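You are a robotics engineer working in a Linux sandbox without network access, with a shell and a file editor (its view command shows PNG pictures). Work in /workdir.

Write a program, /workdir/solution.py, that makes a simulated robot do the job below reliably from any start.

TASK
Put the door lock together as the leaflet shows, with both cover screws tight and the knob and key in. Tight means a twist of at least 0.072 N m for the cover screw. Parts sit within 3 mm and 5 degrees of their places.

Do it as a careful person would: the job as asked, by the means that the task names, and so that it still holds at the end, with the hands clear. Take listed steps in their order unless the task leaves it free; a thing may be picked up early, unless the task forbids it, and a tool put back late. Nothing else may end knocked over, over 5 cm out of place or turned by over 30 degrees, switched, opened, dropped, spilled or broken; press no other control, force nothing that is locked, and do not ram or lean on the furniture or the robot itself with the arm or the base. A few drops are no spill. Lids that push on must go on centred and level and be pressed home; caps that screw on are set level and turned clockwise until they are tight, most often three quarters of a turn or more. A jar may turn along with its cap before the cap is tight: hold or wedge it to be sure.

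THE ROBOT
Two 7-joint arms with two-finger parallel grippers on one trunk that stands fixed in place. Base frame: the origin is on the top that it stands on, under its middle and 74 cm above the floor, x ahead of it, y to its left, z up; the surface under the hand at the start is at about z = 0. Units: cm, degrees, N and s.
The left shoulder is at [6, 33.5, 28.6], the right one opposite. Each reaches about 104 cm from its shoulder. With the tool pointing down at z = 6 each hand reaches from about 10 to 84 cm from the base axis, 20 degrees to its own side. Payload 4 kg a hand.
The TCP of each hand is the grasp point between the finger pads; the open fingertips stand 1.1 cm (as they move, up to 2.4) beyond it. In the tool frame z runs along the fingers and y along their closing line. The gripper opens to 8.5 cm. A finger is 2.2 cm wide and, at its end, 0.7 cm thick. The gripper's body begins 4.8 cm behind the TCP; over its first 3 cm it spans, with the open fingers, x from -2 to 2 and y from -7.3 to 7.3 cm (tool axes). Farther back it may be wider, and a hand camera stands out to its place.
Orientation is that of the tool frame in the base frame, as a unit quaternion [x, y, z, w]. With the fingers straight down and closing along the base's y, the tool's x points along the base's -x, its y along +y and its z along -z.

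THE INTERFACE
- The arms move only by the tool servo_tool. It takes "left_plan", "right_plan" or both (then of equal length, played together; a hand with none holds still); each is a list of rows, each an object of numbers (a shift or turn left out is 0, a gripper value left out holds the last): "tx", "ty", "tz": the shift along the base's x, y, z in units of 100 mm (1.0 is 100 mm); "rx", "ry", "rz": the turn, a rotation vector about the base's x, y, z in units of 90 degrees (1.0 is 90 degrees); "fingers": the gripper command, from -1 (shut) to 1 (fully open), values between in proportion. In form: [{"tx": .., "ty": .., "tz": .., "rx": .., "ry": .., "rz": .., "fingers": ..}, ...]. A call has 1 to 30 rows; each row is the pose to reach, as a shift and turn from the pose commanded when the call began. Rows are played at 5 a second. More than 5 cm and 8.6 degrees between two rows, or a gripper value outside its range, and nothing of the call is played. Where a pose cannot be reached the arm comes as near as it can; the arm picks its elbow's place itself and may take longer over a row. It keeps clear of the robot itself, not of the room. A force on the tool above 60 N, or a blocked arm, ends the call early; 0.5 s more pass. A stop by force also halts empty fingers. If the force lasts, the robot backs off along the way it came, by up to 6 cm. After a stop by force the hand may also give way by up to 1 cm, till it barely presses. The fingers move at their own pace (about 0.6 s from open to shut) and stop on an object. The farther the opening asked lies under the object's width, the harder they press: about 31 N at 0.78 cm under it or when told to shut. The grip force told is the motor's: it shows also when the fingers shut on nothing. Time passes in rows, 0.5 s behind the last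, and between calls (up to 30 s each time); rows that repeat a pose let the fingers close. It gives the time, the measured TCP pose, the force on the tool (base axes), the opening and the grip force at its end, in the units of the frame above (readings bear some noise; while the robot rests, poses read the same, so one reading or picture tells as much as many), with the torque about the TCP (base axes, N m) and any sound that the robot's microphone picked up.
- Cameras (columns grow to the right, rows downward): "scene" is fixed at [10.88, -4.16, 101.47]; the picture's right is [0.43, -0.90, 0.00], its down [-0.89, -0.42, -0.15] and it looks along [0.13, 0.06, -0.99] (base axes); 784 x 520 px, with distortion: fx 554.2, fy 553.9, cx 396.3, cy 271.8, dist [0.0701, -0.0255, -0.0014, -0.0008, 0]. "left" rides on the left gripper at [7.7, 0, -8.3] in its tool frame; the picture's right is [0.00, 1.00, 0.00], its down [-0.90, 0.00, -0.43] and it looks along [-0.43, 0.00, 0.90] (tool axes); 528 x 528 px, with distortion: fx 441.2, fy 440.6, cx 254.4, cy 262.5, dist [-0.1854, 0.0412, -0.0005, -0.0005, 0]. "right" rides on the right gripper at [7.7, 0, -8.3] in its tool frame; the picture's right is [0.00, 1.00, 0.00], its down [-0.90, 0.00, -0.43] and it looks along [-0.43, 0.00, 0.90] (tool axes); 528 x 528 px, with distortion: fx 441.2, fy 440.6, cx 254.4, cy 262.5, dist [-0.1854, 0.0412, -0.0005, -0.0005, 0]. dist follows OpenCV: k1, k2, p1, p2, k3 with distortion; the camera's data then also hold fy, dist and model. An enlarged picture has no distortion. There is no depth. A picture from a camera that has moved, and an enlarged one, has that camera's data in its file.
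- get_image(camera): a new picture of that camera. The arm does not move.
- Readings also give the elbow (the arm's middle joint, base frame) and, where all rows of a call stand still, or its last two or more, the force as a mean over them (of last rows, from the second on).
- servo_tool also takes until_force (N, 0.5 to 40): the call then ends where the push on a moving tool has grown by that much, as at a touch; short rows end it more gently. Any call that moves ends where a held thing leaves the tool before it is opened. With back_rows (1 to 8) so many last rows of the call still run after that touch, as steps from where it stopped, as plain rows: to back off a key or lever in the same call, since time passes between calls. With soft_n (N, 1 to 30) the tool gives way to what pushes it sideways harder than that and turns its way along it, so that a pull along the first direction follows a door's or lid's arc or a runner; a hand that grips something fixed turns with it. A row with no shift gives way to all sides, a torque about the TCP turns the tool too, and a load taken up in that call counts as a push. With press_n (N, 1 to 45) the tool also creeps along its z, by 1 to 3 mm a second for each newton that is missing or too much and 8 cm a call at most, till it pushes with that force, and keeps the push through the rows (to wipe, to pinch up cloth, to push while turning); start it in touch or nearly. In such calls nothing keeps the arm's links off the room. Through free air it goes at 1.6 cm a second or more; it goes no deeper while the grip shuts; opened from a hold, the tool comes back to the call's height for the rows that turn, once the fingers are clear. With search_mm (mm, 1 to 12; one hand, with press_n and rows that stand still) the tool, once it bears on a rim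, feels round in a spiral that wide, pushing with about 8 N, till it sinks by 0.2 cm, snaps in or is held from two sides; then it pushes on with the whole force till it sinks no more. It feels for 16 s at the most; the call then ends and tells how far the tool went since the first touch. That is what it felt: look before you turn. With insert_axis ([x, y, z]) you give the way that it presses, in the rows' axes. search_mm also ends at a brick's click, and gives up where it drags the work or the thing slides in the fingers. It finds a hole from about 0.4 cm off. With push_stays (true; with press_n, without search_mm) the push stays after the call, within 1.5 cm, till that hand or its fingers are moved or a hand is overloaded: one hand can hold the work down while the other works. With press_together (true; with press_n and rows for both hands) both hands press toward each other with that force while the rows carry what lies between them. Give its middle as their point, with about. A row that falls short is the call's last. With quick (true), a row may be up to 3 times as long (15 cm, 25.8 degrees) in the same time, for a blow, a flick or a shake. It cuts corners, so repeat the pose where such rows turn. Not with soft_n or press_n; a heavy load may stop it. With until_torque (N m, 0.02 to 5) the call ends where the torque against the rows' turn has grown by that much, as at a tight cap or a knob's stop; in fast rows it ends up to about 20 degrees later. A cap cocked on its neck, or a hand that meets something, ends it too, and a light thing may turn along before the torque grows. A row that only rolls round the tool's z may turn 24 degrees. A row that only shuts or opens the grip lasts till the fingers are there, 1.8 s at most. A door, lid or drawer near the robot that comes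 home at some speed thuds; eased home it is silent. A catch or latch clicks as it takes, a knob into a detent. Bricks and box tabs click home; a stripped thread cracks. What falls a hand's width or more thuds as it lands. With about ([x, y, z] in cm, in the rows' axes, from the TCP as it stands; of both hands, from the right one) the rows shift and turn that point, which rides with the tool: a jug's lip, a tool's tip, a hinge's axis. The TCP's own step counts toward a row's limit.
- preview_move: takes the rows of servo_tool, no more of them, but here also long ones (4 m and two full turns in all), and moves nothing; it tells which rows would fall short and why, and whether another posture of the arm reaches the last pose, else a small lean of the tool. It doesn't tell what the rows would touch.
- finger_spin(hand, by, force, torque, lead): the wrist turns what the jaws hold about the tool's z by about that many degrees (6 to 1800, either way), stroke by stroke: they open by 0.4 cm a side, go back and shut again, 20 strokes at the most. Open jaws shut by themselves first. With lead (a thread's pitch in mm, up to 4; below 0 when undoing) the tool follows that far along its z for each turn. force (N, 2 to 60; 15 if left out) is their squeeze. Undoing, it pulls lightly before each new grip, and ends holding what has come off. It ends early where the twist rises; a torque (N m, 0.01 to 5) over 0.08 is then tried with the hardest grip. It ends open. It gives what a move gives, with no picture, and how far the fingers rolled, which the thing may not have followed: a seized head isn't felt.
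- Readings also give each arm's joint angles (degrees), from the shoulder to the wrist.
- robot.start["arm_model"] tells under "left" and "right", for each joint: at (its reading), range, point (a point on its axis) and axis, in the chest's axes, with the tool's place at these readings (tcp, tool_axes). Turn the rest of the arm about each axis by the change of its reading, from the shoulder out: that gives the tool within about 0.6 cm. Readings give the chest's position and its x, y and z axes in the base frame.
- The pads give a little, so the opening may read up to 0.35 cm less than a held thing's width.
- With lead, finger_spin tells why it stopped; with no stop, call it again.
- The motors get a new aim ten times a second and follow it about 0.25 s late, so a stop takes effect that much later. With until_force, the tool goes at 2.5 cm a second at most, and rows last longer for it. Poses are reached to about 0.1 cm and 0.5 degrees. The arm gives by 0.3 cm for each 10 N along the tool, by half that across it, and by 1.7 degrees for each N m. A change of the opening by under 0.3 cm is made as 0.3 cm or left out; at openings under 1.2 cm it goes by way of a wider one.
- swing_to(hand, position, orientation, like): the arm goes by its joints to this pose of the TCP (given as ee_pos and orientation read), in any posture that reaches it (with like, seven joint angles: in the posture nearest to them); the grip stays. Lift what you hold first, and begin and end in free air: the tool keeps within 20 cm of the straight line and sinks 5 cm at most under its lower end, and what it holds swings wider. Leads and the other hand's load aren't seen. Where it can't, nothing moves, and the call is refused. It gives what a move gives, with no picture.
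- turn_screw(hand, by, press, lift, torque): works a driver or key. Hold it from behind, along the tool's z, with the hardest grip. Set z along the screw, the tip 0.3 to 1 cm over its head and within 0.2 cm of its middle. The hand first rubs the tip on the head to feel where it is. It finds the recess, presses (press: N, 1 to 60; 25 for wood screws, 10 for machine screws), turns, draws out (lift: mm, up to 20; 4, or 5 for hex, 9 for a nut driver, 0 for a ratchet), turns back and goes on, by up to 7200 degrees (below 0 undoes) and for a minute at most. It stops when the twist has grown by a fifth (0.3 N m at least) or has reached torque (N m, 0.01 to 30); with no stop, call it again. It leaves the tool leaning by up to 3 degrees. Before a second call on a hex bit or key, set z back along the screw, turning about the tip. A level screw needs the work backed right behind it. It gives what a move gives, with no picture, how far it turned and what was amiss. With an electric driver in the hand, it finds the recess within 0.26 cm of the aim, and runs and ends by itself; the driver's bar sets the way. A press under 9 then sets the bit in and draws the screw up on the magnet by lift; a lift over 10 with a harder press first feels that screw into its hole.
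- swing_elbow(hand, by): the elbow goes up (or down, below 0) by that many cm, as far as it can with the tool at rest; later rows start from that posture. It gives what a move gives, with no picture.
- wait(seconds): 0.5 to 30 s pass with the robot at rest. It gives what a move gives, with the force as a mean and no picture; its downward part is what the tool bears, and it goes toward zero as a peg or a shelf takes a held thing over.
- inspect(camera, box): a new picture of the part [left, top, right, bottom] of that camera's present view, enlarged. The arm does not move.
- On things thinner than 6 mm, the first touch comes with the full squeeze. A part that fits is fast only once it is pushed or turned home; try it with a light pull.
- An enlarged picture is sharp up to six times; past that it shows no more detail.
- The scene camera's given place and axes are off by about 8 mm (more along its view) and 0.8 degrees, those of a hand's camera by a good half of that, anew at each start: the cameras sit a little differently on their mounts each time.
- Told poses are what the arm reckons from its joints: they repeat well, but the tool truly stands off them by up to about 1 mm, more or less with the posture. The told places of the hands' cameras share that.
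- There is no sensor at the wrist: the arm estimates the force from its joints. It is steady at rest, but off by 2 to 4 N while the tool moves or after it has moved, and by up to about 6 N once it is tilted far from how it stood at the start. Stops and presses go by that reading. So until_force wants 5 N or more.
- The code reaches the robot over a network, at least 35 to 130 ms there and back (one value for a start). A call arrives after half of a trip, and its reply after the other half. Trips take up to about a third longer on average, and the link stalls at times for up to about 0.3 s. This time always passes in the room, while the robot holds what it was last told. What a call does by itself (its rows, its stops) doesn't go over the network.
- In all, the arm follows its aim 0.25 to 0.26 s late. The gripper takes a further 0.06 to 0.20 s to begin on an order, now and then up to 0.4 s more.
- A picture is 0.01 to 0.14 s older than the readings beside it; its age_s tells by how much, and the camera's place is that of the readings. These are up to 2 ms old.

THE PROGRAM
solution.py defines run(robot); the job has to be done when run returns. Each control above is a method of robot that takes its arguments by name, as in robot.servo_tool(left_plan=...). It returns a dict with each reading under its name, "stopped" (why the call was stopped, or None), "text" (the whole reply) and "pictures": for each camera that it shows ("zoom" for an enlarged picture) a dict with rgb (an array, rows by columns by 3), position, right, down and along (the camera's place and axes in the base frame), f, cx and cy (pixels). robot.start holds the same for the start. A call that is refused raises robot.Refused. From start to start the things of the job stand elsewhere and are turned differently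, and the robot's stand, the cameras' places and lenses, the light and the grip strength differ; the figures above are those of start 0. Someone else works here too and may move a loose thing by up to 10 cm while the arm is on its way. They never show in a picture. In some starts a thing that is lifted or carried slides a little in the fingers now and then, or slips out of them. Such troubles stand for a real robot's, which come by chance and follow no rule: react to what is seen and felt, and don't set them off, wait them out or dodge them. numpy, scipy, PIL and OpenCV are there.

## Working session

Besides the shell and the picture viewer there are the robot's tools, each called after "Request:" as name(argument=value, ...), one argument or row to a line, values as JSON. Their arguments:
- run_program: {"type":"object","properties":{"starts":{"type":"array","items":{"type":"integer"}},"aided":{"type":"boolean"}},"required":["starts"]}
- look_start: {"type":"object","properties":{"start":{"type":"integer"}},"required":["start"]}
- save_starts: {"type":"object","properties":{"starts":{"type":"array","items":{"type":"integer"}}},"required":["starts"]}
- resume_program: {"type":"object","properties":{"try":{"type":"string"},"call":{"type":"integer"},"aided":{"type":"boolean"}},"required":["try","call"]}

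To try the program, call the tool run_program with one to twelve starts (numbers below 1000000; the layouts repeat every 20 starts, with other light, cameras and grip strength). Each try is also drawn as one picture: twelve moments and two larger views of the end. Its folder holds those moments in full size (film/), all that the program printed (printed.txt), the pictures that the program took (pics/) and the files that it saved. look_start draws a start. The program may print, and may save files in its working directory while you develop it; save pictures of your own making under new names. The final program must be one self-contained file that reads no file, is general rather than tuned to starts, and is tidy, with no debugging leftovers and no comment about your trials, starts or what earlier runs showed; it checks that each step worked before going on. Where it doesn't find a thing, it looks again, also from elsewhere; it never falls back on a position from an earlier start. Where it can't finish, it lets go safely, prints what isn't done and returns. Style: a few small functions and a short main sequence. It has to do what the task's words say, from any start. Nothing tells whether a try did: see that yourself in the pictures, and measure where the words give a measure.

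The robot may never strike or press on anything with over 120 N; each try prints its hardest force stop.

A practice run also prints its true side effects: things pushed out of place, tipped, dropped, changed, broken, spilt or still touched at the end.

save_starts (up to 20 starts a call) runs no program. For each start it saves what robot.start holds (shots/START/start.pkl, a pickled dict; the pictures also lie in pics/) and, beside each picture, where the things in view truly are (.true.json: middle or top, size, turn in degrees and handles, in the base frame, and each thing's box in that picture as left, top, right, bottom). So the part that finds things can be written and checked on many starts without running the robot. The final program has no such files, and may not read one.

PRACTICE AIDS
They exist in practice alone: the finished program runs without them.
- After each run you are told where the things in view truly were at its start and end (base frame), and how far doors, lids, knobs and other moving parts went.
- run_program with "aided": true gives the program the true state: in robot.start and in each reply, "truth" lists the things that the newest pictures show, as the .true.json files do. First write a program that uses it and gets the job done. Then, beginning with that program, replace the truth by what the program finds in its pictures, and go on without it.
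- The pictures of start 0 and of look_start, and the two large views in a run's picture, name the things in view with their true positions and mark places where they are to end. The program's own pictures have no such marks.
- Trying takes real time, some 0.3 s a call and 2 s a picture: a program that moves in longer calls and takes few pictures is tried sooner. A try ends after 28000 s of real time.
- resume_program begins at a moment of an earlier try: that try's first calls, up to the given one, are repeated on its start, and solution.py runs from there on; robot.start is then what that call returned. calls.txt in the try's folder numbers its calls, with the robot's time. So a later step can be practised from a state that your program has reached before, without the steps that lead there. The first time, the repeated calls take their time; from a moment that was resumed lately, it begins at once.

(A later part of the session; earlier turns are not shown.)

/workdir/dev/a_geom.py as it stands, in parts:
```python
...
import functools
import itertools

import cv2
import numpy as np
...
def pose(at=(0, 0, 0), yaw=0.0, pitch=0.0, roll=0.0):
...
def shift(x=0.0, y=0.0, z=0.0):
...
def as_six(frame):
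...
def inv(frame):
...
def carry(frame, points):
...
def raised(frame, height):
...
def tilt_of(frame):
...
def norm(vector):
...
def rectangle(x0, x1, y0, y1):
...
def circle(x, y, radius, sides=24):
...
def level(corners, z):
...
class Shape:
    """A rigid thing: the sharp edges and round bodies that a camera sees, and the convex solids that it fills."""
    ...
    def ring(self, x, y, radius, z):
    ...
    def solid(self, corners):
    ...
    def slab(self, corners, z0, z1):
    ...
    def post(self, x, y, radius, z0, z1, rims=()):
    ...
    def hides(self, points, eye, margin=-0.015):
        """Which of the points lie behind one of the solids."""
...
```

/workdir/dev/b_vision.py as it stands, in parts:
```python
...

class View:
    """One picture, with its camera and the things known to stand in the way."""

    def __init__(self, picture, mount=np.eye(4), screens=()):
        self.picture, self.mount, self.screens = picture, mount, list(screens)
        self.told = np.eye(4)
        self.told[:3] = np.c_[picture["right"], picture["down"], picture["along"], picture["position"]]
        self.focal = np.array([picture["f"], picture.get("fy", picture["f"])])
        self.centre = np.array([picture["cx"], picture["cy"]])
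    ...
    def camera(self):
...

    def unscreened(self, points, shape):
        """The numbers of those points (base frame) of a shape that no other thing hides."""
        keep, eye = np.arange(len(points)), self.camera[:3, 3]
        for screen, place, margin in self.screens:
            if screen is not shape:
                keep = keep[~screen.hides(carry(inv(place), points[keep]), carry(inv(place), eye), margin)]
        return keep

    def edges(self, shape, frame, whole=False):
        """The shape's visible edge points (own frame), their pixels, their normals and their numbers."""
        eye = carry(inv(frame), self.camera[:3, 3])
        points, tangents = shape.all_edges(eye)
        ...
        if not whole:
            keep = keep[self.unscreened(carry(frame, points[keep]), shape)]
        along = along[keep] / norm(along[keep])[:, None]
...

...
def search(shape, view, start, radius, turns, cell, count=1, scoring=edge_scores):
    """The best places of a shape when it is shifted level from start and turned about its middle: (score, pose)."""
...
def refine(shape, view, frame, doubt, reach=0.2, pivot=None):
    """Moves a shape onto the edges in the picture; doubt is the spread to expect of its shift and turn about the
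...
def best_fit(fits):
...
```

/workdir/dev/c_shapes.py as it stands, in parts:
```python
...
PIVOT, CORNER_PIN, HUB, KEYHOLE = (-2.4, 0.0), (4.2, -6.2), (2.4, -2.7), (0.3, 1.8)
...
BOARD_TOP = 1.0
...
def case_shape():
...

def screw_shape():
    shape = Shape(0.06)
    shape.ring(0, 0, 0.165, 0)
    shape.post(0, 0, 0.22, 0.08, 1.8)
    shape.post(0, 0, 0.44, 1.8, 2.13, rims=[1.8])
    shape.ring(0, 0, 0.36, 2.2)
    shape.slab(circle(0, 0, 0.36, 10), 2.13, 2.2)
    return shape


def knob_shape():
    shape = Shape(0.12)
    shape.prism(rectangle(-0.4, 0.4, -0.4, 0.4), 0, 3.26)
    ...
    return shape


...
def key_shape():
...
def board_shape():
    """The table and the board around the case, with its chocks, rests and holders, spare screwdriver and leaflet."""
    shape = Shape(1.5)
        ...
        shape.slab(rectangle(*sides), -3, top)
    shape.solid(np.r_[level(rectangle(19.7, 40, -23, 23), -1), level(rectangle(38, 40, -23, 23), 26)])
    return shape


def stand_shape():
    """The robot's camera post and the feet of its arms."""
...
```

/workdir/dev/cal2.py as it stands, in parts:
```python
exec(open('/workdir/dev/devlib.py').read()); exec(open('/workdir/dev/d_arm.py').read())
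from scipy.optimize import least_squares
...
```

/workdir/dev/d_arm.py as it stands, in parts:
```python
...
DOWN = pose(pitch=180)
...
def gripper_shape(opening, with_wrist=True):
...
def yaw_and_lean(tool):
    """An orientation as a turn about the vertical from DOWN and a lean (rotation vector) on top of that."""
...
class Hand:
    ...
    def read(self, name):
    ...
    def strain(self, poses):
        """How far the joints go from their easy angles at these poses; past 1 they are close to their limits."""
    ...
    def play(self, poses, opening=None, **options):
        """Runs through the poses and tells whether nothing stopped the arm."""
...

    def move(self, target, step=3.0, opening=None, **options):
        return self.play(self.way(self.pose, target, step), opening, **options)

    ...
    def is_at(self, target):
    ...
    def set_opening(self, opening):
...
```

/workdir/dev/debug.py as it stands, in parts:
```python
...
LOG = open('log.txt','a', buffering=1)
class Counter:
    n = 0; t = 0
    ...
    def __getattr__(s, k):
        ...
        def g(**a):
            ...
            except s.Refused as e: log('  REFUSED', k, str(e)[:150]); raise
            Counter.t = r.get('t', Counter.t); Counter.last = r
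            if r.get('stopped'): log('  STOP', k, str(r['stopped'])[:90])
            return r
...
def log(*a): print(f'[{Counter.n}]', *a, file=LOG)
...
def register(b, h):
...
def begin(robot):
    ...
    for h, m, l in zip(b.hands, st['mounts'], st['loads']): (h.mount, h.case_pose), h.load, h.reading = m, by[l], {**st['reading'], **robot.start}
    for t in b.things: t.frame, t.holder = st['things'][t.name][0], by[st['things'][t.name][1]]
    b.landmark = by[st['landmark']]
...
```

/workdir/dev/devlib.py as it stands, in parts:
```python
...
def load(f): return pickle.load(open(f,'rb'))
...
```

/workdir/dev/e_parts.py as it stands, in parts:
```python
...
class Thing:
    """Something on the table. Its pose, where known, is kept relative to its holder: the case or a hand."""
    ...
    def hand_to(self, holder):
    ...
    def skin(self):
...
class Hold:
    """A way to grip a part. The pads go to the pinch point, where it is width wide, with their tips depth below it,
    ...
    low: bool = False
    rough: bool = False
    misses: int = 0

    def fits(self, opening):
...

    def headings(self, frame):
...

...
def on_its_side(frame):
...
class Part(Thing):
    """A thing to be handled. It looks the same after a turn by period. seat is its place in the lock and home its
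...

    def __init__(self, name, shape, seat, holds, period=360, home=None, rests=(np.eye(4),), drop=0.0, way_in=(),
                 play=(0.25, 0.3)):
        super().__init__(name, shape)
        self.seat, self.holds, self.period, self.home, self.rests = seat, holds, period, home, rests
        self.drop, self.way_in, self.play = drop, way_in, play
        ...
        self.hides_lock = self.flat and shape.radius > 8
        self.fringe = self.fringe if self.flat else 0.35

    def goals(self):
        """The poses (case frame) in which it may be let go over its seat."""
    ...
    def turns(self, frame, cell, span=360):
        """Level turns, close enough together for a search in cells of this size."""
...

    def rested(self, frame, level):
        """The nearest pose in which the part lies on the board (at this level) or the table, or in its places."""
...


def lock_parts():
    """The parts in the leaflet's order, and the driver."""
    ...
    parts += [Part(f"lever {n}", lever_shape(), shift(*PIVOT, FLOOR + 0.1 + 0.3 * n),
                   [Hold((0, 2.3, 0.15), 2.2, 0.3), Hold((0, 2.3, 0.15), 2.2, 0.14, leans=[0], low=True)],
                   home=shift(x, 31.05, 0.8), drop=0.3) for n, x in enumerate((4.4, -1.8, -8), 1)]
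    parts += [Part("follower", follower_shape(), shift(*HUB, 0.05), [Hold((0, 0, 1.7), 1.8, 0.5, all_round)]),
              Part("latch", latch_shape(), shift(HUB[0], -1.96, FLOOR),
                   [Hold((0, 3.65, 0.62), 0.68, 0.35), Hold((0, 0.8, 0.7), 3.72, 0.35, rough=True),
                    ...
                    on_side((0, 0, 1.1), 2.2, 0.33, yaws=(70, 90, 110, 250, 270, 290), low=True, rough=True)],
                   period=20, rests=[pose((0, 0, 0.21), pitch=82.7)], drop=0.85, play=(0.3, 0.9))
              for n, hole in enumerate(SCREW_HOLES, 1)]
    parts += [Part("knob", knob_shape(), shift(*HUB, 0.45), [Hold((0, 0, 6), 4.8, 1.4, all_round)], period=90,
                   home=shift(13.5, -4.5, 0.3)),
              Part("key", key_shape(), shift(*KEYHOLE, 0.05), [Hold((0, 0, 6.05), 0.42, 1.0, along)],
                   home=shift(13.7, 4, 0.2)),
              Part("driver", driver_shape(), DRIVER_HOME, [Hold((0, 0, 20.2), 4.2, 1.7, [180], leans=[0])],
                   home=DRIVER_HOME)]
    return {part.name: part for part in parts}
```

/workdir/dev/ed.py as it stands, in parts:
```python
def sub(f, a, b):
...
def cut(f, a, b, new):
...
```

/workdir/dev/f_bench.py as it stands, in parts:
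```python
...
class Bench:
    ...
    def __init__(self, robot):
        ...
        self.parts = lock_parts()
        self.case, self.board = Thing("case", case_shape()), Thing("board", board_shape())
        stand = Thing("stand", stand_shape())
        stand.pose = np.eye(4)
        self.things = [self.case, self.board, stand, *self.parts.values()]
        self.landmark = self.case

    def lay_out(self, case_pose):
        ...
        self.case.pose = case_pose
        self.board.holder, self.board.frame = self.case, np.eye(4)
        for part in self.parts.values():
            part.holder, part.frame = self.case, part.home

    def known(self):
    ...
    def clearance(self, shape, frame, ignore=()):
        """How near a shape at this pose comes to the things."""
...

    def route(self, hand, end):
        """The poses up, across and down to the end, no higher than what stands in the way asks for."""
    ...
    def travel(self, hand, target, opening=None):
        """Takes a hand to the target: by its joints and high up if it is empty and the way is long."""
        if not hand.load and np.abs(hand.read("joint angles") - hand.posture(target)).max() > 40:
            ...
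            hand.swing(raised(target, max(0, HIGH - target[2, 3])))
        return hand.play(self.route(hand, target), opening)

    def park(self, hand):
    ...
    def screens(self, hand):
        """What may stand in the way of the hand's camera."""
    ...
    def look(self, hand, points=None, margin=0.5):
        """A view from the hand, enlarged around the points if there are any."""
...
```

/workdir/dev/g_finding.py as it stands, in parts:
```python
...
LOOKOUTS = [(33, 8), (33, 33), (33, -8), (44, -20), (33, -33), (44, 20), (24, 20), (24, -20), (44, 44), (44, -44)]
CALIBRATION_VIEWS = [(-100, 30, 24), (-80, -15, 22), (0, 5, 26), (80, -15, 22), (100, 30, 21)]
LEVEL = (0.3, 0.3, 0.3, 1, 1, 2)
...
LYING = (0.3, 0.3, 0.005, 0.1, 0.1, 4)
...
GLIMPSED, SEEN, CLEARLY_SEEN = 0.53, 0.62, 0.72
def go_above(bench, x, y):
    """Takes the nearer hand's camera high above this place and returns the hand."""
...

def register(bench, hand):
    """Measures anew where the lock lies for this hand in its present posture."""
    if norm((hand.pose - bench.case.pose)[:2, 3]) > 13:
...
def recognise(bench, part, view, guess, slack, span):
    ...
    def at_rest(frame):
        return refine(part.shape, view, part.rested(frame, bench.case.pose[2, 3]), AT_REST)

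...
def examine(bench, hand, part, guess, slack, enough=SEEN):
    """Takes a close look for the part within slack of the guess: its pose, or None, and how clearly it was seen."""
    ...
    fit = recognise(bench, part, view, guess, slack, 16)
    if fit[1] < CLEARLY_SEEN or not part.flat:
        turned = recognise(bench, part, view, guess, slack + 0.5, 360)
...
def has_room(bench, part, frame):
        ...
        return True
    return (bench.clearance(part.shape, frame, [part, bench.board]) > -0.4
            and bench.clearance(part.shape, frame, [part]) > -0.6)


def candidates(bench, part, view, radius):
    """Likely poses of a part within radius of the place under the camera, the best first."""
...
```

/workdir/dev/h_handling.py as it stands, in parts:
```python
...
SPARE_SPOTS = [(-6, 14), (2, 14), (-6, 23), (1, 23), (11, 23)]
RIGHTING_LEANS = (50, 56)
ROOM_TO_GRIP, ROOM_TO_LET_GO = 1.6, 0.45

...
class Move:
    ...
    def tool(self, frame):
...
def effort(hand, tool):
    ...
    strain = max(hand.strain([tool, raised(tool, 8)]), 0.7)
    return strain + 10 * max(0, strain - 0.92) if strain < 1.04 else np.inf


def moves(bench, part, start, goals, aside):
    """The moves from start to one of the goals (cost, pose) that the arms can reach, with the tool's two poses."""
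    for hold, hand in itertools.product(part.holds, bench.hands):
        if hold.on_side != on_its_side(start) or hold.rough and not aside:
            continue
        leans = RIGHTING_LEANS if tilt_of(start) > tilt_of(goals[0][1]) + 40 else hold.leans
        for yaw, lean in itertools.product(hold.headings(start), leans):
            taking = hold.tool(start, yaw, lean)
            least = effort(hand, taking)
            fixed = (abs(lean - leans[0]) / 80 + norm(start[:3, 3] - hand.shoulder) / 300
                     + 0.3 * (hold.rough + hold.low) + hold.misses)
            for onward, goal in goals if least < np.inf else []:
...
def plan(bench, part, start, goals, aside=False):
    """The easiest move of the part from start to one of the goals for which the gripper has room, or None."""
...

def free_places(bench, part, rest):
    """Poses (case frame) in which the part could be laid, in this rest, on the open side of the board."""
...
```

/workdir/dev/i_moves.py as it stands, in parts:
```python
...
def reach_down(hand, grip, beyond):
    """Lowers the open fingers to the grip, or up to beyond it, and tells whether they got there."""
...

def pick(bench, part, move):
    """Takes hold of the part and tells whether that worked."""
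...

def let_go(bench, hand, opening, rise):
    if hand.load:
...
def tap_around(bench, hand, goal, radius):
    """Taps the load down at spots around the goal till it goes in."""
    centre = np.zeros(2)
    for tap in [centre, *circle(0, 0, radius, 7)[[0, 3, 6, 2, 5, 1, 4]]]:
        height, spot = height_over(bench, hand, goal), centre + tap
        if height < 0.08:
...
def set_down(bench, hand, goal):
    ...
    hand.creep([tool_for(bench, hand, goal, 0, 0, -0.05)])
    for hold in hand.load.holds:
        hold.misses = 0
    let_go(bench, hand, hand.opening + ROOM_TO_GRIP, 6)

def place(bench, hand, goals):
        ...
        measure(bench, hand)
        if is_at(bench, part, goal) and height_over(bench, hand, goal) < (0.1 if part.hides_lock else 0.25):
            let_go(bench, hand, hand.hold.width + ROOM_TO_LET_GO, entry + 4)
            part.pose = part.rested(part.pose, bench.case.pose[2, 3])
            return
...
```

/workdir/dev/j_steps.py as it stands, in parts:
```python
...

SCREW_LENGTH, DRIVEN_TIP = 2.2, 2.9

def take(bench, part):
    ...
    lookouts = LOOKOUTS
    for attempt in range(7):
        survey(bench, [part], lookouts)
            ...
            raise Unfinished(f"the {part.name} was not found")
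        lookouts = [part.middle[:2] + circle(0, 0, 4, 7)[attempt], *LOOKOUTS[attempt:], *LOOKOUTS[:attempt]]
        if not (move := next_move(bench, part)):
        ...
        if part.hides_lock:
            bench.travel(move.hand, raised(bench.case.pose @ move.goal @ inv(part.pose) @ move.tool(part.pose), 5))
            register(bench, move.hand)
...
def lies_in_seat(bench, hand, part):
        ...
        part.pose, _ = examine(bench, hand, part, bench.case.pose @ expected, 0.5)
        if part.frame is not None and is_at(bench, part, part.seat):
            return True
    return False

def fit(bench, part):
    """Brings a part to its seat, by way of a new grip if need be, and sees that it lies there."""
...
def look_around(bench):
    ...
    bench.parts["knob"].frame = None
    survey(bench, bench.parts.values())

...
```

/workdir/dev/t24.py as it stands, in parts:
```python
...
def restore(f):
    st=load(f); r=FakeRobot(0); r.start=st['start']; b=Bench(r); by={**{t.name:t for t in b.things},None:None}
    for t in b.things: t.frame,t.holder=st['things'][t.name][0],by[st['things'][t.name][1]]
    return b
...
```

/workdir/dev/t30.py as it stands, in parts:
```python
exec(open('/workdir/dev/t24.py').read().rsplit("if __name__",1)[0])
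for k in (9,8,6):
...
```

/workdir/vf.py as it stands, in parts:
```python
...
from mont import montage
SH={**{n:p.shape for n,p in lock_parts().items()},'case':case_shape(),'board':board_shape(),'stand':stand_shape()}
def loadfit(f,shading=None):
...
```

```bash
cd /workdir && mkdir -p tmp/dev_bak3 && cp dev/[a-z]_*.py dev/debug.py tmp/dev_bak3/ && cat > dev/t31.py <<'E'
exec(open('/workdir/vf.py').read().split("if __name__")[0])
import glob
def new():
    shape = Shape(0.06)
    shape.post(0, 0, 0.17, 0, 0.1, rims=[0])
    shape.post(0, 0, 0.243, 0.125, 1.8, rims=[0.125])
    shape.post(0, 0, 0.395, 1.8, 2.1, rims=[1.8])
    shape.ring(0, 0, 0.36, 2.2)
    shape.slab(circle(0, 0, 0.36, 10), 2.1, 2.2)
    return shape
N=new(); O=SH['screw 1']
for r in sorted(glob.glob('runs/033_start[46789]')+glob.glob('runs/030_start[013]')):
    rows=[]; ex=[]
    for f in sorted(glob.glob(r+'/fits/*_me0.pkl')+glob.glob(r+'/fits/*_ex0.pkl')):
        d=load(f)
        if not d['fits'] or not str(d['fits'][0][0]).startswith('screw'): continue
        v,d=loadfit(f); n,st,F,s=max(d['fits'],key=lambda x:x[3]); v.screens=[x for x,y in zip(v.screens,d['screens']) if y[0]!=n]
        if '_ex' in f:
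            if s>.45 and on_its_side(F): ex.append([refine(S,v,F,LYING,.08)[1] for S in (O,N)])
            continue
        if len(rows)>11: continue
        st=d['fits'][0][1]; ray=carry(st,O.middle)-v.camera[:3,3]; ray/=norm(ray); row=[]
        for S in (O,N):
            G,s=best_fit(refine(S,v,st,(.15,.15,.1,2,2,.1),k) for k in (.12,.3)); row+=[s,(carry(G,O.middle)-carry(st,O.middle))@ray]
        rows.append(row)
    rows=np.array(rows); print(r[5:],len(rows),'old %.2f min %.2f d %.2f+-%.2f'%(rows[:,0].mean(),rows[:,0].min(),rows[:,1].mean(),rows[:,1].std()),'new %.2f min %.2f d %.2f+-%.2f'%(rows[:,2].mean(),rows[:,2].min(),rows[:,3].mean(),rows[:,3].std()),'lying',np.mean(ex,0).round(2),np.min(ex,0).round(2))
E
cat dev/dims.py | head -5; tail -3 dev/devlib.py | cut -c1-200; python3 dev/t31.py
```

```text
PIXEL_MIDDLE = 0.0
def p_cover(d,S):
    s=S(0.25,0.3); t=d['t']
    s.prism(rectangle(-5.5,5.5,-7.5,7.5),0,t)
    for k,h in zip('abpc',[*SCREW_HOLES,PIVOT,CORNER_PIN]): s.ring(*h,d[k+'r'],t)
        h=int(max((p.max(0)-p.min(0)).max()/2+margin*s.f/c[:,2].mean(),130)); m=np.clip((p.max(0)+p.min(0))/2,h,s.N-h).astype(int)
        pic=dict(s.d['pic'],rgb=s.big[m[1]-h:m[1]+h,m[0]-h:m[0]+h].copy(),f=s.f,fy=s.f,cx=s.N/2-m[0]+h,cy=s.N/2-m[1]+h,dist=None)
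        return View(pic,s.d['mount'],screens)
030_start0 9 old 0.84 min 0.52 d -0.08+-0.07 new 0.81 min 0.48 d -0.09+-0.07 lying [0.74 0.68] [0.66 0.6 ]
030_start1 12 old 0.79 min 0.50 d -0.04+-0.05 new 0.76 min 0.53 d -0.02+-0.03 lying [0.76 0.7 ] [0.62 0.56]
030_start3 12 old 0.80 min 0.62 d -0.09+-0.06 new 0.80 min 0.54 d -0.07+-0.06 lying [0.73 0.68] [0.61 0.51]
033_start4 6 old 0.89 min 0.79 d -0.01+-0.06 new 0.87 min 0.75 d -0.03+-0.05 lying [0.64 0.62] [0.47 0.43]
033_start6 12 old 0.86 min 0.79 d 0.03+-0.04 new 0.90 min 0.86 d 0.05+-0.04 lying [0.67 0.64] [0.44 0.41]
033_start7 12 old 0.76 min 0.51 d -0.01+-0.05 new 0.76 min 0.44 d -0.03+-0.07 lying [0.63 0.57] [0.43 0.36]
033_start8 6 old 0.87 min 0.84 d -0.06+-0.03 new 0.83 min 0.68 d -0.00+-0.10 lying [0.74 0.69] [0.58 0.56]
033_start9 10 old 0.81 min 0.53 d -0.05+-0.04 new 0.84 min 0.72 d -0.04+-0.03 lying [0.6  0.57] [0.47 0.38]
```

```bash
cd /workdir && cat > dev/t32.py <<'E'
exec(open('/workdir/vf.py').read().split("if __name__")[0])
import glob
def new(rt,rh,rim,tip=.165):
    shape = Shape(0.06)
    shape.ring(0,0,tip,0)
    shape.post(0, 0, rt, 0.125, 1.8, rims=[0.125]*rim)
    shape.post(0, 0, rh, 1.8, 2.1, rims=[1.8])
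    shape.ring(0, 0, 0.36, 2.2)
    shape.slab(circle(0, 0, 0.36, 10), 2.1, 2.2)
    return shape
H=[];L=[]
for r in sorted(glob.glob('runs/033_start[46789]')+glob.glob('runs/030_start[013]')):
    h=[];l=[]
    for f in sorted(glob.glob(r+'/fits/*_me0.pkl')+glob.glob(r+'/fits/*_ex0.pkl')):
        d=load(f)
        if not d['fits'] or not str(d['fits'][0][0]).startswith('screw'): continue
        n,st,F,s=max(d['fits'],key=lambda x:x[3])
        if '_ex' in f and not(s>.45 and on_its_side(F) and len(l)<8) or '_me' in f and len(h)>5: continue
        v,d=loadfit(f); v.screens=[x for x,y in zip(v.screens,d['screens']) if y[0]!=n]
        (l if '_ex' in f else h).append((v,F))
    H+=h;L+=l
print(len(H),len(L))
for a in [(.22,.44,0),(.22,.42,0),(.22,.4,0),(.23,.4,0),(.243,.4,0),(.23,.4,1),(.23,.385,1),(.21,.4,0)]:
    S=new(*a); h=[refine(S,v,F,(.15,.15,.1,2,2,.1),.12)[1] for v,F in H]; l=[refine(S,v,F,LYING,.08)[1] for v,F in L]
    print(a,'held %.3f %.2f lying %.3f %.2f'%(np.mean(h),np.percentile(h,10),np.mean(l),np.percentile(l,10)))
E
python3 dev/t32.py
```

```text
48 64
(0.22, 0.44, 0) held 0.839 0.76 lying 0.664 0.48
(0.22, 0.42, 0) held 0.846 0.77 lying 0.655 0.47
(0.22, 0.4, 0) held 0.821 0.75 lying 0.632 0.47
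(0.23, 0.4, 0) held 0.851 0.78 lying 0.642 0.48
(0.243, 0.4, 0) held 0.851 0.78 lying 0.643 0.48
(0.23, 0.4, 1) held 0.856 0.79 lying 0.629 0.46
(0.23, 0.385, 1) held 0.828 0.75 lying 0.620 0.47
(0.21, 0.4, 0) held 0.799 0.72 lying 0.620 0.46
```

```bash
cd /workdir && ls runs/030_start0/fits | tail -14 | tr '\n' ' '; python3 vf.py 3 520 $(ls runs/030_start0/fits/*_me0.pkl | tail -3) $(ls runs/030_start0/fits/*_ex0.pkl | tail -3)
```

```text
420_rg0.pkl 421_me0.pkl 424_rg0.pkl 425_ex0.pkl 429_ex0.pkl 431_ex0.pkl 436_rg0.pkl 437_me0.pkl 439_rg0.pkl 440_me0.pkl 460_rg0.pkl 461_me0.pkl 464_rg0.pkl 465_ex0.pkl 
```

View /workdir/tmp/m.png

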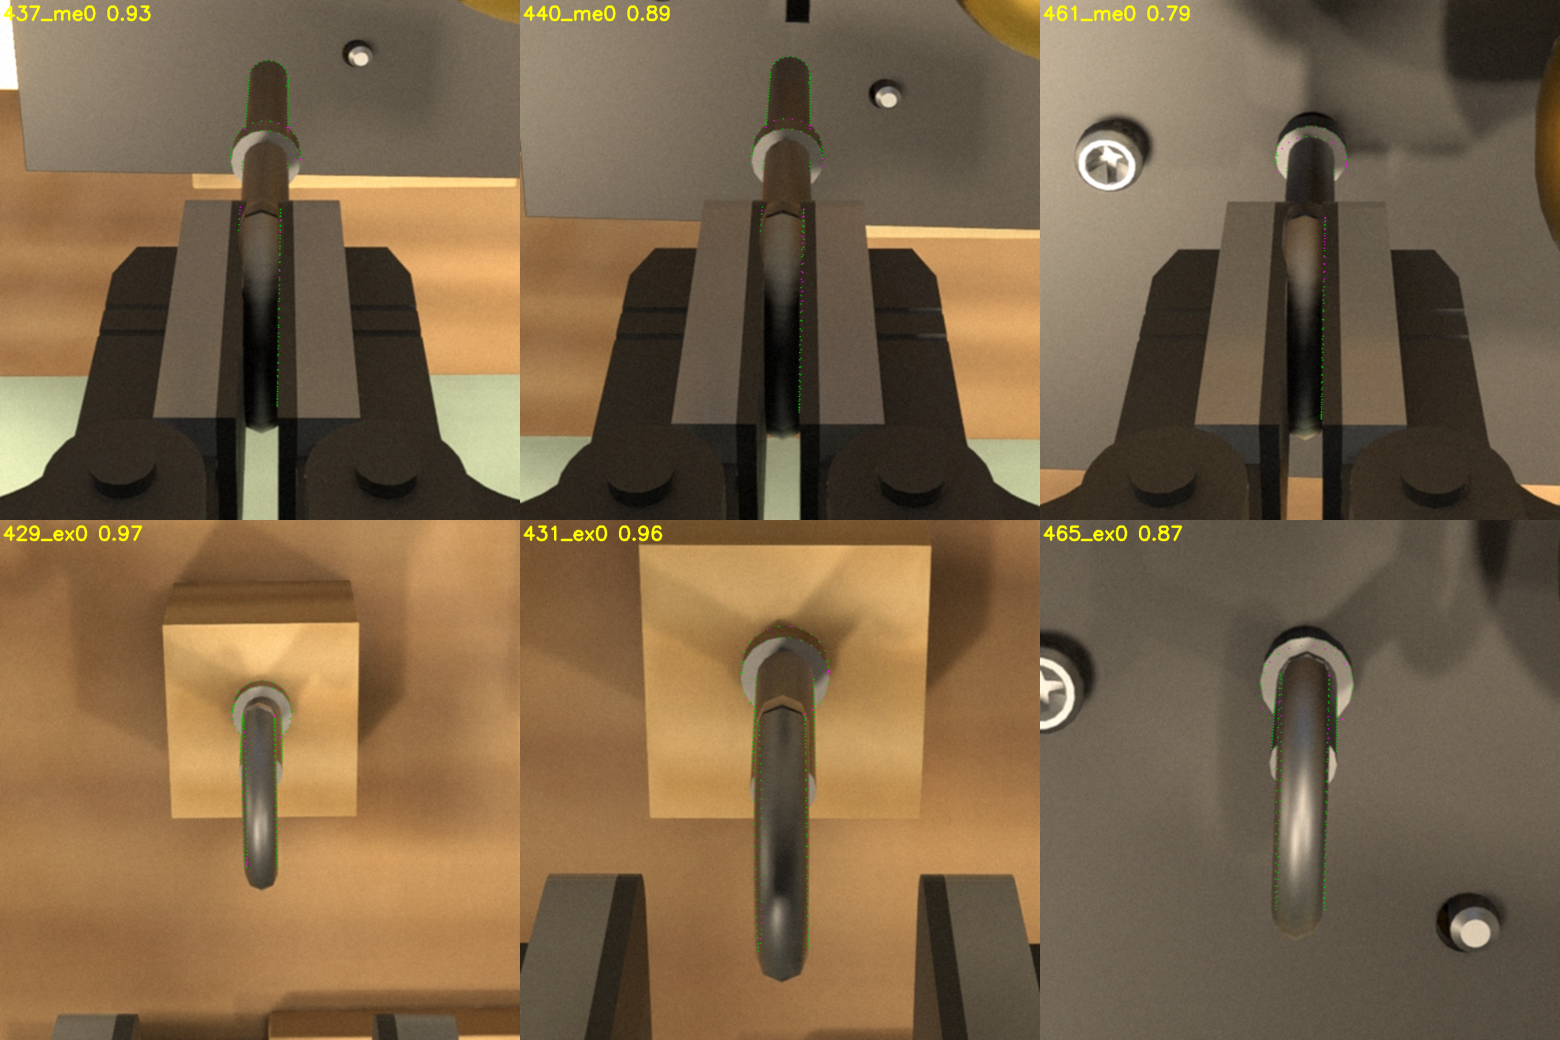

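```bash
cd /workdir && cat > /tmp/e.py <<'E'
exec(open('/workdir/dev/ed.py').read())
# shapes
cut('c_shapes.py','def screw_shape','def knob_shape','''def screw_shape():
    shape = Shape(0.06)
    shape.ring(0, 0, 0.165, 0)
    shape.post(0, 0, 0.235, 0.125, 1.8, rims=[0.125])
    shape.post(0, 0, 0.425, 1.8, 2.1, rims=[1.8])
    shape.ring(0, 0, 0.36, 2.2)
    shape.slab(circle(0, 0, 0.36, 10), 2.1, 2.2)
    shape.slab(circle(0, 0, 0.165, 10), 0, 0.125)
    return shape


''')
sub('c_shapes.py','with its chocks, rests and holders, spare screwdriver and leaflet."""','with its chocks, rests and holders and the spare screwdriver."""')
sub('c_shapes.py','''    shape.solid(np.r_[level(rectangle(19.7, 40, -23, 23), -1), level(rectangle(38, 40, -23, 23), 26)])
    return shape
''','''    return shape


def leaflet_shape():
    """The room that the leaflet on its stand may take up behind the board."""
    shape = Shape(1.5)
    shape.solid(np.r_[level(rectangle(19.7, 40, -23, 23), -1), level(rectangle(38, 40, -23, 23), 26)])
    return shape
''')
# vision
cut('b_vision.py','    def unscreened','    def edges','')
sub('b_vision.py','keep = keep[self.unscreened(carry(frame, points[keep]), shape)]','keep = keep[in_sight(carry(frame, points[keep]), self.camera[:3, 3], self.screens, shape)]')
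sub('b_vision.py','class View:','''def in_sight(points, eye, screens, shape):
    """The numbers of those points (base frame) of a shape that no other of the screens hides from the eye."""
    keep = np.arange(len(points))
    for screen, place, margin in screens:
        if screen is not shape:
            keep = keep[~screen.hides(carry(inv(place), points[keep]), carry(inv(place), eye), margin)]
    return keep


class View:''')
# parts
sub('e_parts.py','''    rough: bool = False
    misses: int = 0
''','''    rough: bool = False
''')
cut('e_parts.py','    def rested','def lock_parts','''
''')
sub('e_parts.py','''        self.fringe = self.fringe if self.flat else 0.35
''','''        self.fringe = self.fringe if self.flat else 0.35
        self.missed = []
''')
sub('e_parts.py','''[Hold((0, 2.3, 0.15), 2.2, 0.3), Hold((0, 2.3, 0.15), 2.2, 0.14, leans=[0], low=True)],
                   home=shift(x, 31.05, 0.8), drop=0.3) for n, x in enumerate((4.4, -1.8, -8), 1)]''','''[Hold((0, 2.3, 0.15), 2.2, 0.42), Hold((0, 2.3, 0.15), 2.2, 0.14, leans=[0], low=True),
                    Hold((0, 1.65, 0.15), 5.1, 0.14, along, leans=[0], low=True, rough=True)],
                   home=shift(x, 31.05, 0.8), drop=0.33) for n, x in enumerate((4.4, -1.8, -8), 1)]''')
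sub('e_parts.py','''[Hold((0, 0, 1.7), 1.8, 0.5, all_round)]),''','''
                   [Hold((0, 0, 1.7), 1.8, 0.5, all_round), on_side((0, 0, 1.65), 1.8, 0.6, rough=True)],
                   rests=[np.eye(4), *(pose((0, 0, 0.93), pitch=90) @ pose(yaw=roll) for roll in (-26, 90, 206))]),''')
sub('e_parts.py','''shift(*HUB, 0.05), \n''','''shift(*HUB, 0.05),\n''')
sub('e_parts.py','''    parts += [Part("knob", knob_shape(), shift(*HUB, 0.45), [Hold((0, 0, 6), 4.8, 1.4, all_round)], period=90,
                   home=shift(13.5, -4.5, 0.3)),
              Part("key", key_shape(), shift(*KEYHOLE, 0.05), [Hold((0, 0, 6.05), 0.42, 1.0, along)],
                   home=shift(13.7, 4, 0.2)),''','''    parts += [Part("knob", knob_shape(), shift(*HUB, 0.45),
                   [Hold((0, 0, 6), 4.8, 1.4, all_round), on_side((0, 0, 6), 4.8, 1.3)], period=90,
                   home=shift(13.5, -4.5, 0.3), rests=[np.eye(4), pose((0, 0, 0.38), pitch=71)]),
              Part("key", key_shape(), shift(*KEYHOLE, 0.05),
                   [Hold((0, 0, 6.05), 0.42, 1.0, along), on_side((0, 0, 6.05), 2.52, 0.2, low=True)],
                   home=shift(13.7, 4, 0.2), rests=[pose((0, 0, 0.6), roll=side * 94) for side in (1, -1)]),''')
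sub('e_parts.py','drop=0.85, play=(0.3, 0.9)','drop=0.85, play=(0.5, 0.9)')
# bench
sub('f_bench.py','''        self.case, self.board = Thing("case", case_shape()), Thing("board", board_shape())
        stand = Thing("stand", stand_shape())
        stand.pose = np.eye(4)
        self.things = [self.case, self.board, stand, *self.parts.values()]
''','''        self.case, self.board = Thing("case", case_shape()), Thing("board", board_shape())
        self.leaflet, stand = Thing("leaflet", leaflet_shape()), Thing("stand", stand_shape())
        stand.pose = np.eye(4)
        self.things = [self.case, self.board, self.leaflet, stand, *self.parts.values()]
''')
sub('f_bench.py','''        self.board.holder, self.board.frame = self.case, np.eye(4)
''','''        for thing in (self.board, self.leaflet):
            thing.holder, thing.frame = self.case, np.eye(4)
''')
sub('f_bench.py','''    def route(self, hand, end):''','''    def settle(self, part, frame, way=(0, 0, 1)):
        """How far the part has to go from this pose along the way to lie on top of what is known to be there."""
        middle, low, high = carry(frame, part.shape.middle), -4.0, 4.0
        core = middle + (carry(frame, part.shape.skin) - middle) * (0.7, 0.7, 1)
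        below = [(thing.shape, thing.pose, -0.01) for thing in self.known()
                 if thing in (self.case, self.board) or thing in self.parts.values() and thing.flat]
        while high - low > 0.03:
            height = (low + high) / 2
            on_top = len(in_sight(core + height * np.array(way), middle + (0, 0, 500), below, part.shape)) == len(core)
            low, high = (low, height) if on_top else (height, high)
        return high

    def rested(self, part, frame):
        """The nearest pose in which the part rests: on the board, the table or other things, or in its places."""
        def nearby(place):
            turned = pose(yaw=yaw_and_lean(frame @ inv(place) @ DOWN)[0]) @ place
            off = carry(frame, part.shape.middle) - carry(turned, part.shape.middle)
            return shift(*off[:2], self.case.pose[2, 3]) @ turned

        poses = [nearby(place) for place in (part.seat, part.home) if place is not None]
        for lying in map(nearby, part.rests):
            poses += [raised(lying, height) for height in (0, -BOARD_TOP, self.settle(part, lying))]
        return min(poses, key=lambda other: norm(carry(other - frame, part.shape.skin)).max())

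    def route(self, hand, end):''')
sub('f_bench.py','''        return hand.play(self.route(hand, target), opening)
''','''        route = self.route(hand, target)
        return bool(hand.load or hand.can_follow(route)) and hand.play(route, opening)
''')
sub('f_bench.py','''        """Takes a hand to the target: by its joints and high up if it is empty and the way is long."""''','''        """Takes a hand to the target, by its joints and high up if it is empty and the way is long. Tells whether
        it got there."""''')
sub('d_arm.py','''    def move(self, target''','''    def can_follow(self, poses):
        """Whether the arm can keep to these poses, or nearly."""
        text = self.robot.preview_move(**self.rows(poses[::-(len(poses) // 25 + 1)][::-1], self.pose))["text"]
        return all(float(cm) < 1.5 for cm in re.findall(r"short by ([\\d.]+) cm", text))

    def move(self, target''')
sub('a_geom.py','import itertools\n','import itertools\nimport re\n')
# finding
sub('g_finding.py','part.rested(frame, bench.case.pose[2, 3])','bench.rested(part, frame)')
sub('g_finding.py','if fit[1] < CLEARLY_SEEN or not part.flat:','if fit[1] < CLEARLY_SEEN or part.name == "follower":')
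sub('g_finding.py','''    return (bench.clearance(part.shape, frame, [part, bench.board]) > -0.4
            and bench.clearance(part.shape, frame, [part]) > -0.6)''','''    return (bench.clearance(part.shape, frame, [part, bench.leaflet, bench.board]) > -0.4
            and bench.clearance(part.shape, frame, [part, bench.leaflet]) > -0.6)''')
cut('g_finding.py','def candidates',None,'''def matches(bench, part, view, rest):
    """The scores and poses of the best matches for a part that lies like this, within range of the camera."""
    cell, found = min(0.2, 0.1 + 0.02 * part.shape.radius), []
    tiles = 3 if np.ptp(carry(rest, part.shape.skin)[:, 2]) > 1.2 * part.shape.radius else 1
    for tile in itertools.product((2 * np.arange(tiles) + 1 - tiles) * SEARCH_RANGE / tiles, repeat=2):
        offset = view.camera[:2, 3] + tile - carry(rest, part.shape.middle)[:2]
        found += search(part.shape, view, shift(*offset, bench.case.pose[2, 3]) @ rest, SEARCH_RANGE / tiles,
                        part.turns(rest, cell), cell, 12 // tiles ** 2 + 1, colour_scores if part.tiny else edge_scores)
    return [(score, frame) for score, frame in found if score > (0.55 if part.tiny else 0.15)]


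def candidates(bench, part, view, astray):
    """Likely poses of a part, the best first. If it has gone astray, it may lie any way and on top of anything."""
    rests, eye = part.rests + [raised(rest, 2) for rest in part.rests] if astray else part.rests[:1], view.camera[:3, 3]
    if part.name == "dead bolt":
        rests += [pose((0, 0, -1), roll=12), pose((0, 0, 1.2), roll=-15)]
    found = [fit for rest in rests for fit in matches(bench, part, view, rest)]
    if part.home is not None and norm((bench.case.pose @ part.home)[:2, 3] - eye[:2]) < SEARCH_RANGE:
        yield bench.case.pose @ part.home
    for _, frame in sorted(found, key=lambda fit: -fit[0]):
        ray = eye - carry(frame, part.shape.middle)
        height = bench.settle(part, frame, ray / ray[2])
        frame = shift(*height * ray / ray[2]) @ frame
        if abs(height) < 1.3 and len(in_sight(carry(frame, [part.shape.middle]), eye, view.screens, part.shape)):
            yield frame


def is_a_twin(bench, part, frame):
    """Whether what was seen at this pose is another part that looks the same."""
    return any(norm(thing.middle - carry(frame, part.shape.middle)) < 0.5 for thing in bench.known())


def survey(bench, parts, lookouts=LOOKOUTS, astray=True):
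    """Looks over the table from one place after another till these parts are found."""
    for x, y in lookouts:
        missing = [part for part in parts if part.frame is None]
        if not missing:
            return
        hand = go_above(bench, x, y)
        picture = hand.picture()
        for part in missing:
            best, view = (None, 0.0), View(picture, hand.mount, bench.screens(hand))
            for guess in itertools.islice(candidates(bench, part, view, astray), 7 if astray else 4):
                sighting = examine(bench, hand, part, guess, 0.8)
                if sighting[1] > best[1] and not is_a_twin(bench, part, sighting[0]):
                    best = sighting
                if best[1] > CLEARLY_SEEN:
                    break
            part.pose = best[0]
''')
sub('g_finding.py','CALIBRATION_VIEWS','SEARCH_RANGE = 24\nCALIBRATION_VIEWS') if False else None
sub('g_finding.py','CALIBRATION_VIEWS = [','SEARCH_RANGE = 24\nCALIBRATION_VIEWS = [')
sub('e_parts.py','home=None, rests=(np.eye(4),), drop=0.0','home=None, rests=(np.eye(4),), drop=0.0')
sub('e_parts.py','self.home, self.rests = seat, holds, period, home, rests','self.home, self.rests = seat, holds, period, home, list(rests)')
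# handling
sub('h_handling.py','RIGHTING_LEANS = (50, 56)\n','LEANS_AFTER_RIGHTING = np.array([33, 27, 40])\n')
sub('h_handling.py','''    return strain + 10 * max(0, strain - 0.92) if strain < 1.04 else np.inf
''','''    stretched = hand.strain([raised(tool, 22)]) > 1.3
    return strain + 10 * max(0, strain - 0.92) + 0.5 * stretched if strain < 1.04 else np.inf


def setbacks(part, hand, hold, tool):
    """A cost for a grip that is like the ones that have failed at this place."""
    offs = [(other is hand, way is hold, as_six(inv(missed) @ tool)) for other, way, missed in part.missed]
    return sum(0.4 * same_hold + 1.5 * (same_hand and norm(off[3:]) < 25)
               for same_hand, same_hold, off in offs if norm(off[:3]) < 3)
''')
sub('h_handling.py','''        leans = RIGHTING_LEANS if tilt_of(start) > tilt_of(goals[0][1]) + 40 else hold.leans
        for yaw, lean in itertools.product(hold.headings(start), leans):
''','''        righting = on_its_side(start) and not on_its_side(goals[0][1])
        leans = tilt_of(start) - LEANS_AFTER_RIGHTING if righting else hold.leans
        for yaw, lean in itertools.product(hold.headings(start), leans):
''')
sub('h_handling.py','0.3 * (hold.rough + hold.low) + hold.misses)','0.3 * (hold.rough + hold.low) + setbacks(part, hand, hold, taking))')
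cut('h_handling.py','def free_places',None,'''def stages(bench, part, rest, goals, aside=False):
    """Free places on the board (cost, pose) from which the part, laid there in this rest, can go on to the goals."""
    found = []
    for (x, y), yaw in itertools.product(SPARE_SPOTS, range(0, 360, 45)):
        place = pose((x, y, 0), yaw) @ shift(*-carry(rest, part.shape.middle)[:2]) @ rest
        frame = bench.case.pose @ place
        if (goals and bench.clearance(part.shape, frame, [part, bench.board]) > 1.5
                and bench.clearance(part.shape, raised(frame, 0.4), [part]) > 0.3
                and (move := plan(bench, part, frame, goals, aside))):
            found.append((move.cost, place))
    return found


def next_move(bench, part):
    """The part's next move: to its seat, or else to a place that allows a better grip. None if there is none."""
    goals = [(0, goal) for goal in part.goals()]
    direct = plan(bench, part, part.pose, goals)
    if direct and direct.cost < EASY_ENOUGH:
        return direct
    present = min(part.rests, key=lambda rest: norm(rest[2, :3] - part.pose[2, :3]))
    onward = stages(bench, part, present, goals) or stages(bench, part, part.rests[0], goals)
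    detour = (plan(bench, part, part.pose, onward, aside=True)
              or plan(bench, part, part.pose, stages(bench, part, present, onward, aside=True), aside=True))
    return min(filter(None, (direct, detour)), key=lambda move: move.cost, default=None)
''')
sub('h_handling.py','ROOM_TO_GRIP, ROOM','EASY_ENOUGH = 3.2\nROOM_TO_GRIP, ROOM')
sub('h_handling.py','''    for hold, hand in itertools.product(part.holds, bench.hands):
        if hold.on_side''','''    for hold, hand in itertools.product(part.holds, bench.hands if goals else []):
        if hold.on_side''')
# moves
cut('i_moves.py','def pick','def let_go','''def approach(bench, part, move):
    """Brings the open fingers by sight just above the part: how far above its grip, or None if that fails."""
    hand, grip = move.hand, move.tool(part.pose)
    clear = part.skin[:, 2].max() - carry(grip, gripper_shape(round(move.opening, 1)).skin)[:, 2].min() + 0.8
    if not bench.travel(hand, raised(grip, clear + 5), move.opening):
        return None
    for slack in (2.0, 0.5):
        before = part.middle
        part.pose, _ = examine(bench, hand, part, part.pose, slack, GLIMPSED)
        if part.frame is None or norm(part.middle - before) > 1.2:
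            return None
        hand.move(raised(move.tool(part.pose), clear), step=1.5)
    return clear


def pick(bench, part, move):
    """Takes hold of the part and tells whether that worked."""
    hand, hold, planned = move.hand, move.hold, move.tool(part.pose)
    if clear := approach(bench, part, move):
        if reach_down(hand, move.tool(part.pose), 0.3 * hold.low):
            hand.set_opening(0)
            if hold.fits(hand.opening):
                hand.load, hand.hold = part, hold
                part.hand_to(hand)
                part.frame = shift(y=-carry(part.frame, hold.pinch)[1]) @ part.frame
                return True
        let_go(bench, hand, move.opening, clear)
    part.missed.append((hand, hold, planned))
    return False


''')
sub('i_moves.py','''    register(bench, hand)
    view = bench.look(hand, part.skin, 0.8)''','''    if not part.hides_lock:
        register(bench, hand)
    view = bench.look(hand, part.skin, 0.8)''')
sub('i_moves.py','''    for hold in hand.load.holds:
        hold.misses = 0
''','')
sub('i_moves.py','part.pose = part.rested(part.pose, bench.case.pose[2, 3])','part.pose = bench.rested(part, part.pose)')
sub('i_moves.py','''    centre = np.zeros(2)
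    for tap in [centre, *circle(0, 0, radius, 7)[[0, 3, 6, 2, 5, 1, 4]]]:
''','''    centre, gaze = np.zeros(2), (inv(bench.case.pose) @ hand.pose @ hand.eye)[:2, 2]
    stretch = np.eye(2) + np.outer(gaze, gaze)
    for tap in [centre, *circle(0, 0, radius, 7)[[0, 3, 6, 2, 5, 1, 4]] @ stretch]:
''')
sub('i_moves.py','"""Taps the load down at spots around the goal till it goes in."""','"""Taps the load down at spots around the goal, farther out along the camera\'s line of sight, till it goes in."""')
sub('i_moves.py','< (0.1 if part.hides_lock else 0.25):','< (0.15 if part.hides_lock or part.tiny else 0.25):')
# steps
sub('j_steps.py','2.2, 2.9','2.2, 3.12')
sub('j_steps.py','for attempt in range(7):','for attempt in range(10):')
sub('j_steps.py','circle(0, 0, 4, 7)[attempt], *LOOKOUTS[attempt:]','circle(0, 0, 4, 10)[3 * attempt % 10], *LOOKOUTS[attempt:]')
sub('j_steps.py','move.tool(part.pose), 5))','move.tool(part.pose), 2))')
sub('j_steps.py','''        if part.frame is not None and is_at(bench, part, part.seat):
            return True''','''        if part.frame is not None and is_at(bench, part, part.seat):
            part.frame = part.seat
            return True''')
sub('j_steps.py','survey(bench, bench.parts.values())','survey(bench, bench.parts.values(), astray=False)')
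E
python3 /tmp/e.py; ./build.sh debug.py exp11.py; sed -i "s/'stand':stand_shape()/'stand':stand_shape(),'leaflet':leaflet_shape()/" vf.py; python3 - <<'E'
s=open('/workdir/dev/t24.py').read()
s=s.replace("for t in b.things: t.frame,t.holder=st['things'][t.name][0],by[st['things'][t.name][1]]","st['things'].setdefault('leaflet',st['things']['board'])\n    for t in b.things: t.frame,t.holder=st['things'][t.name][0],by[st['things'][t.name][1]]")
open('/workdir/dev/t24.py','w').write(s)
s=open('/workdir/dev/debug.py').read()
s=s.replace("    for t in b.things: t.frame","    st['things'].setdefault('leaflet', st['things']['board'])\n    for t in b.things: t.frame")
s=s.replace("Counter.t = r.get('t', Counter.t); Counter.last = r\n","if k == 'preview_move':\n                if 'short' in r['text']: log('  PREVIEW', r['text'][:170])\n                Counter.n -= PREVIEW_UNCOUNTED; return r\n            Counter.t = r.get('t', Counter.t); Counter.last = r\n").replace("class Counter:","PREVIEW_UNCOUNTED = 0\nclass Counter:")
open('/workdir/dev/debug.py','w').write(s)
E
tail -4 runs/034_start4/calls.txt; python3 dev/t24.py
```

```text
1680 ../solution.py
6 14.6 s servo_tool
7 14.7 s preview_move
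8 14.8 s preview_move
9 14.9 s preview_move
 screw 1 [ 12.8 -10.5] (array([10.3, 22.3]), 'left', 0, array([0.3, 0. , 2.5, 4.4])) 7.9
 screw 2 [12. 16.] (array([-3. , -5.8]), 'left', 0, array([89.3, 42.7,  2.5,  2.7])) 0.1
 screw 2 [ 15.6 -15.7] (array([ 2.7, 13.3]), 'right', 1, array([-103.8,  -10. ,    2.1,    4.3])) 16.3
 latch [ 5.4 15.3] (array([ 2.4, -2. ]), 'left', 0, array([37.8, 10. ,  1.6,  1.9])) 1.6
 dead bolt [-12.1  10.1] (array([-2.4,  0. ]), 'left', 0, array([214.4, -30. ,   4.2,   1.3])) 0.2
 dead bolt [-16.6   6.7] (array([ 1. , 27.1]), 'left', 0, array([394.8, -30. ,   3.5,   3.2])) 5.9
 lever 1 [ 4.4 31. ] (array([-2.4,  0. ]), 'left', 0, array([89.8,  0. ,  3.8,  1.2])) 0.1
 lever 2 [-1.8 31. ] (array([-2.4,  0. ]), 'right', 0, array([269.8,   0. ,   3.8,   1.2])) 0.1
 lever 3 [-8. 31.] (array([-2.4,  0. ]), 'right', 0, array([269.8,   0. ,   3.8,   1.2])) 0.1
 follower [ 6.5 38.2] (array([ 2.4, -2.7]), 'right', 0, array([274.3,   0. ,   3.4,   1.2])) 0.2
 latch [11.3 20.4] (array([ 2.4, -2. ]), 'left', 0, array([80.5,  0. ,  1.6,  1.3])) 0.8
 cover [ -6.  -19.5] (array([0., 0.]), 'left', 0, array([41.4, 20. ,  4.2,  1.3])) 0.1
 screw 1 [ 16.1 -10.2] (array([11.7, 22.3]), 'right', 2, array([137.4,   0. ,   3.8,   3.8])) 9.1
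 screw 2 [  6.5 -25.2] (array([-0., 23.]), 'left', 2, array([ -4.6, -30. ,   3.1,   5.5])) 10.7
 knob [13.6 -4.6] (array([ 2.4, -2.7]), 'right', 0, array([ 91.8, -10. ,   6.4,   1.2])) 1.5
 key [13.7  4. ] (array([0.3, 1.8]), 'left', 0, array([179.8,   0. ,   2. ,   1.1])) 0.1
 driver [ 13. -25.] (array([ 13., -25.]), 'right', 0, array([179.8,   0. ,   5.8,   1.5])) 0.1
```

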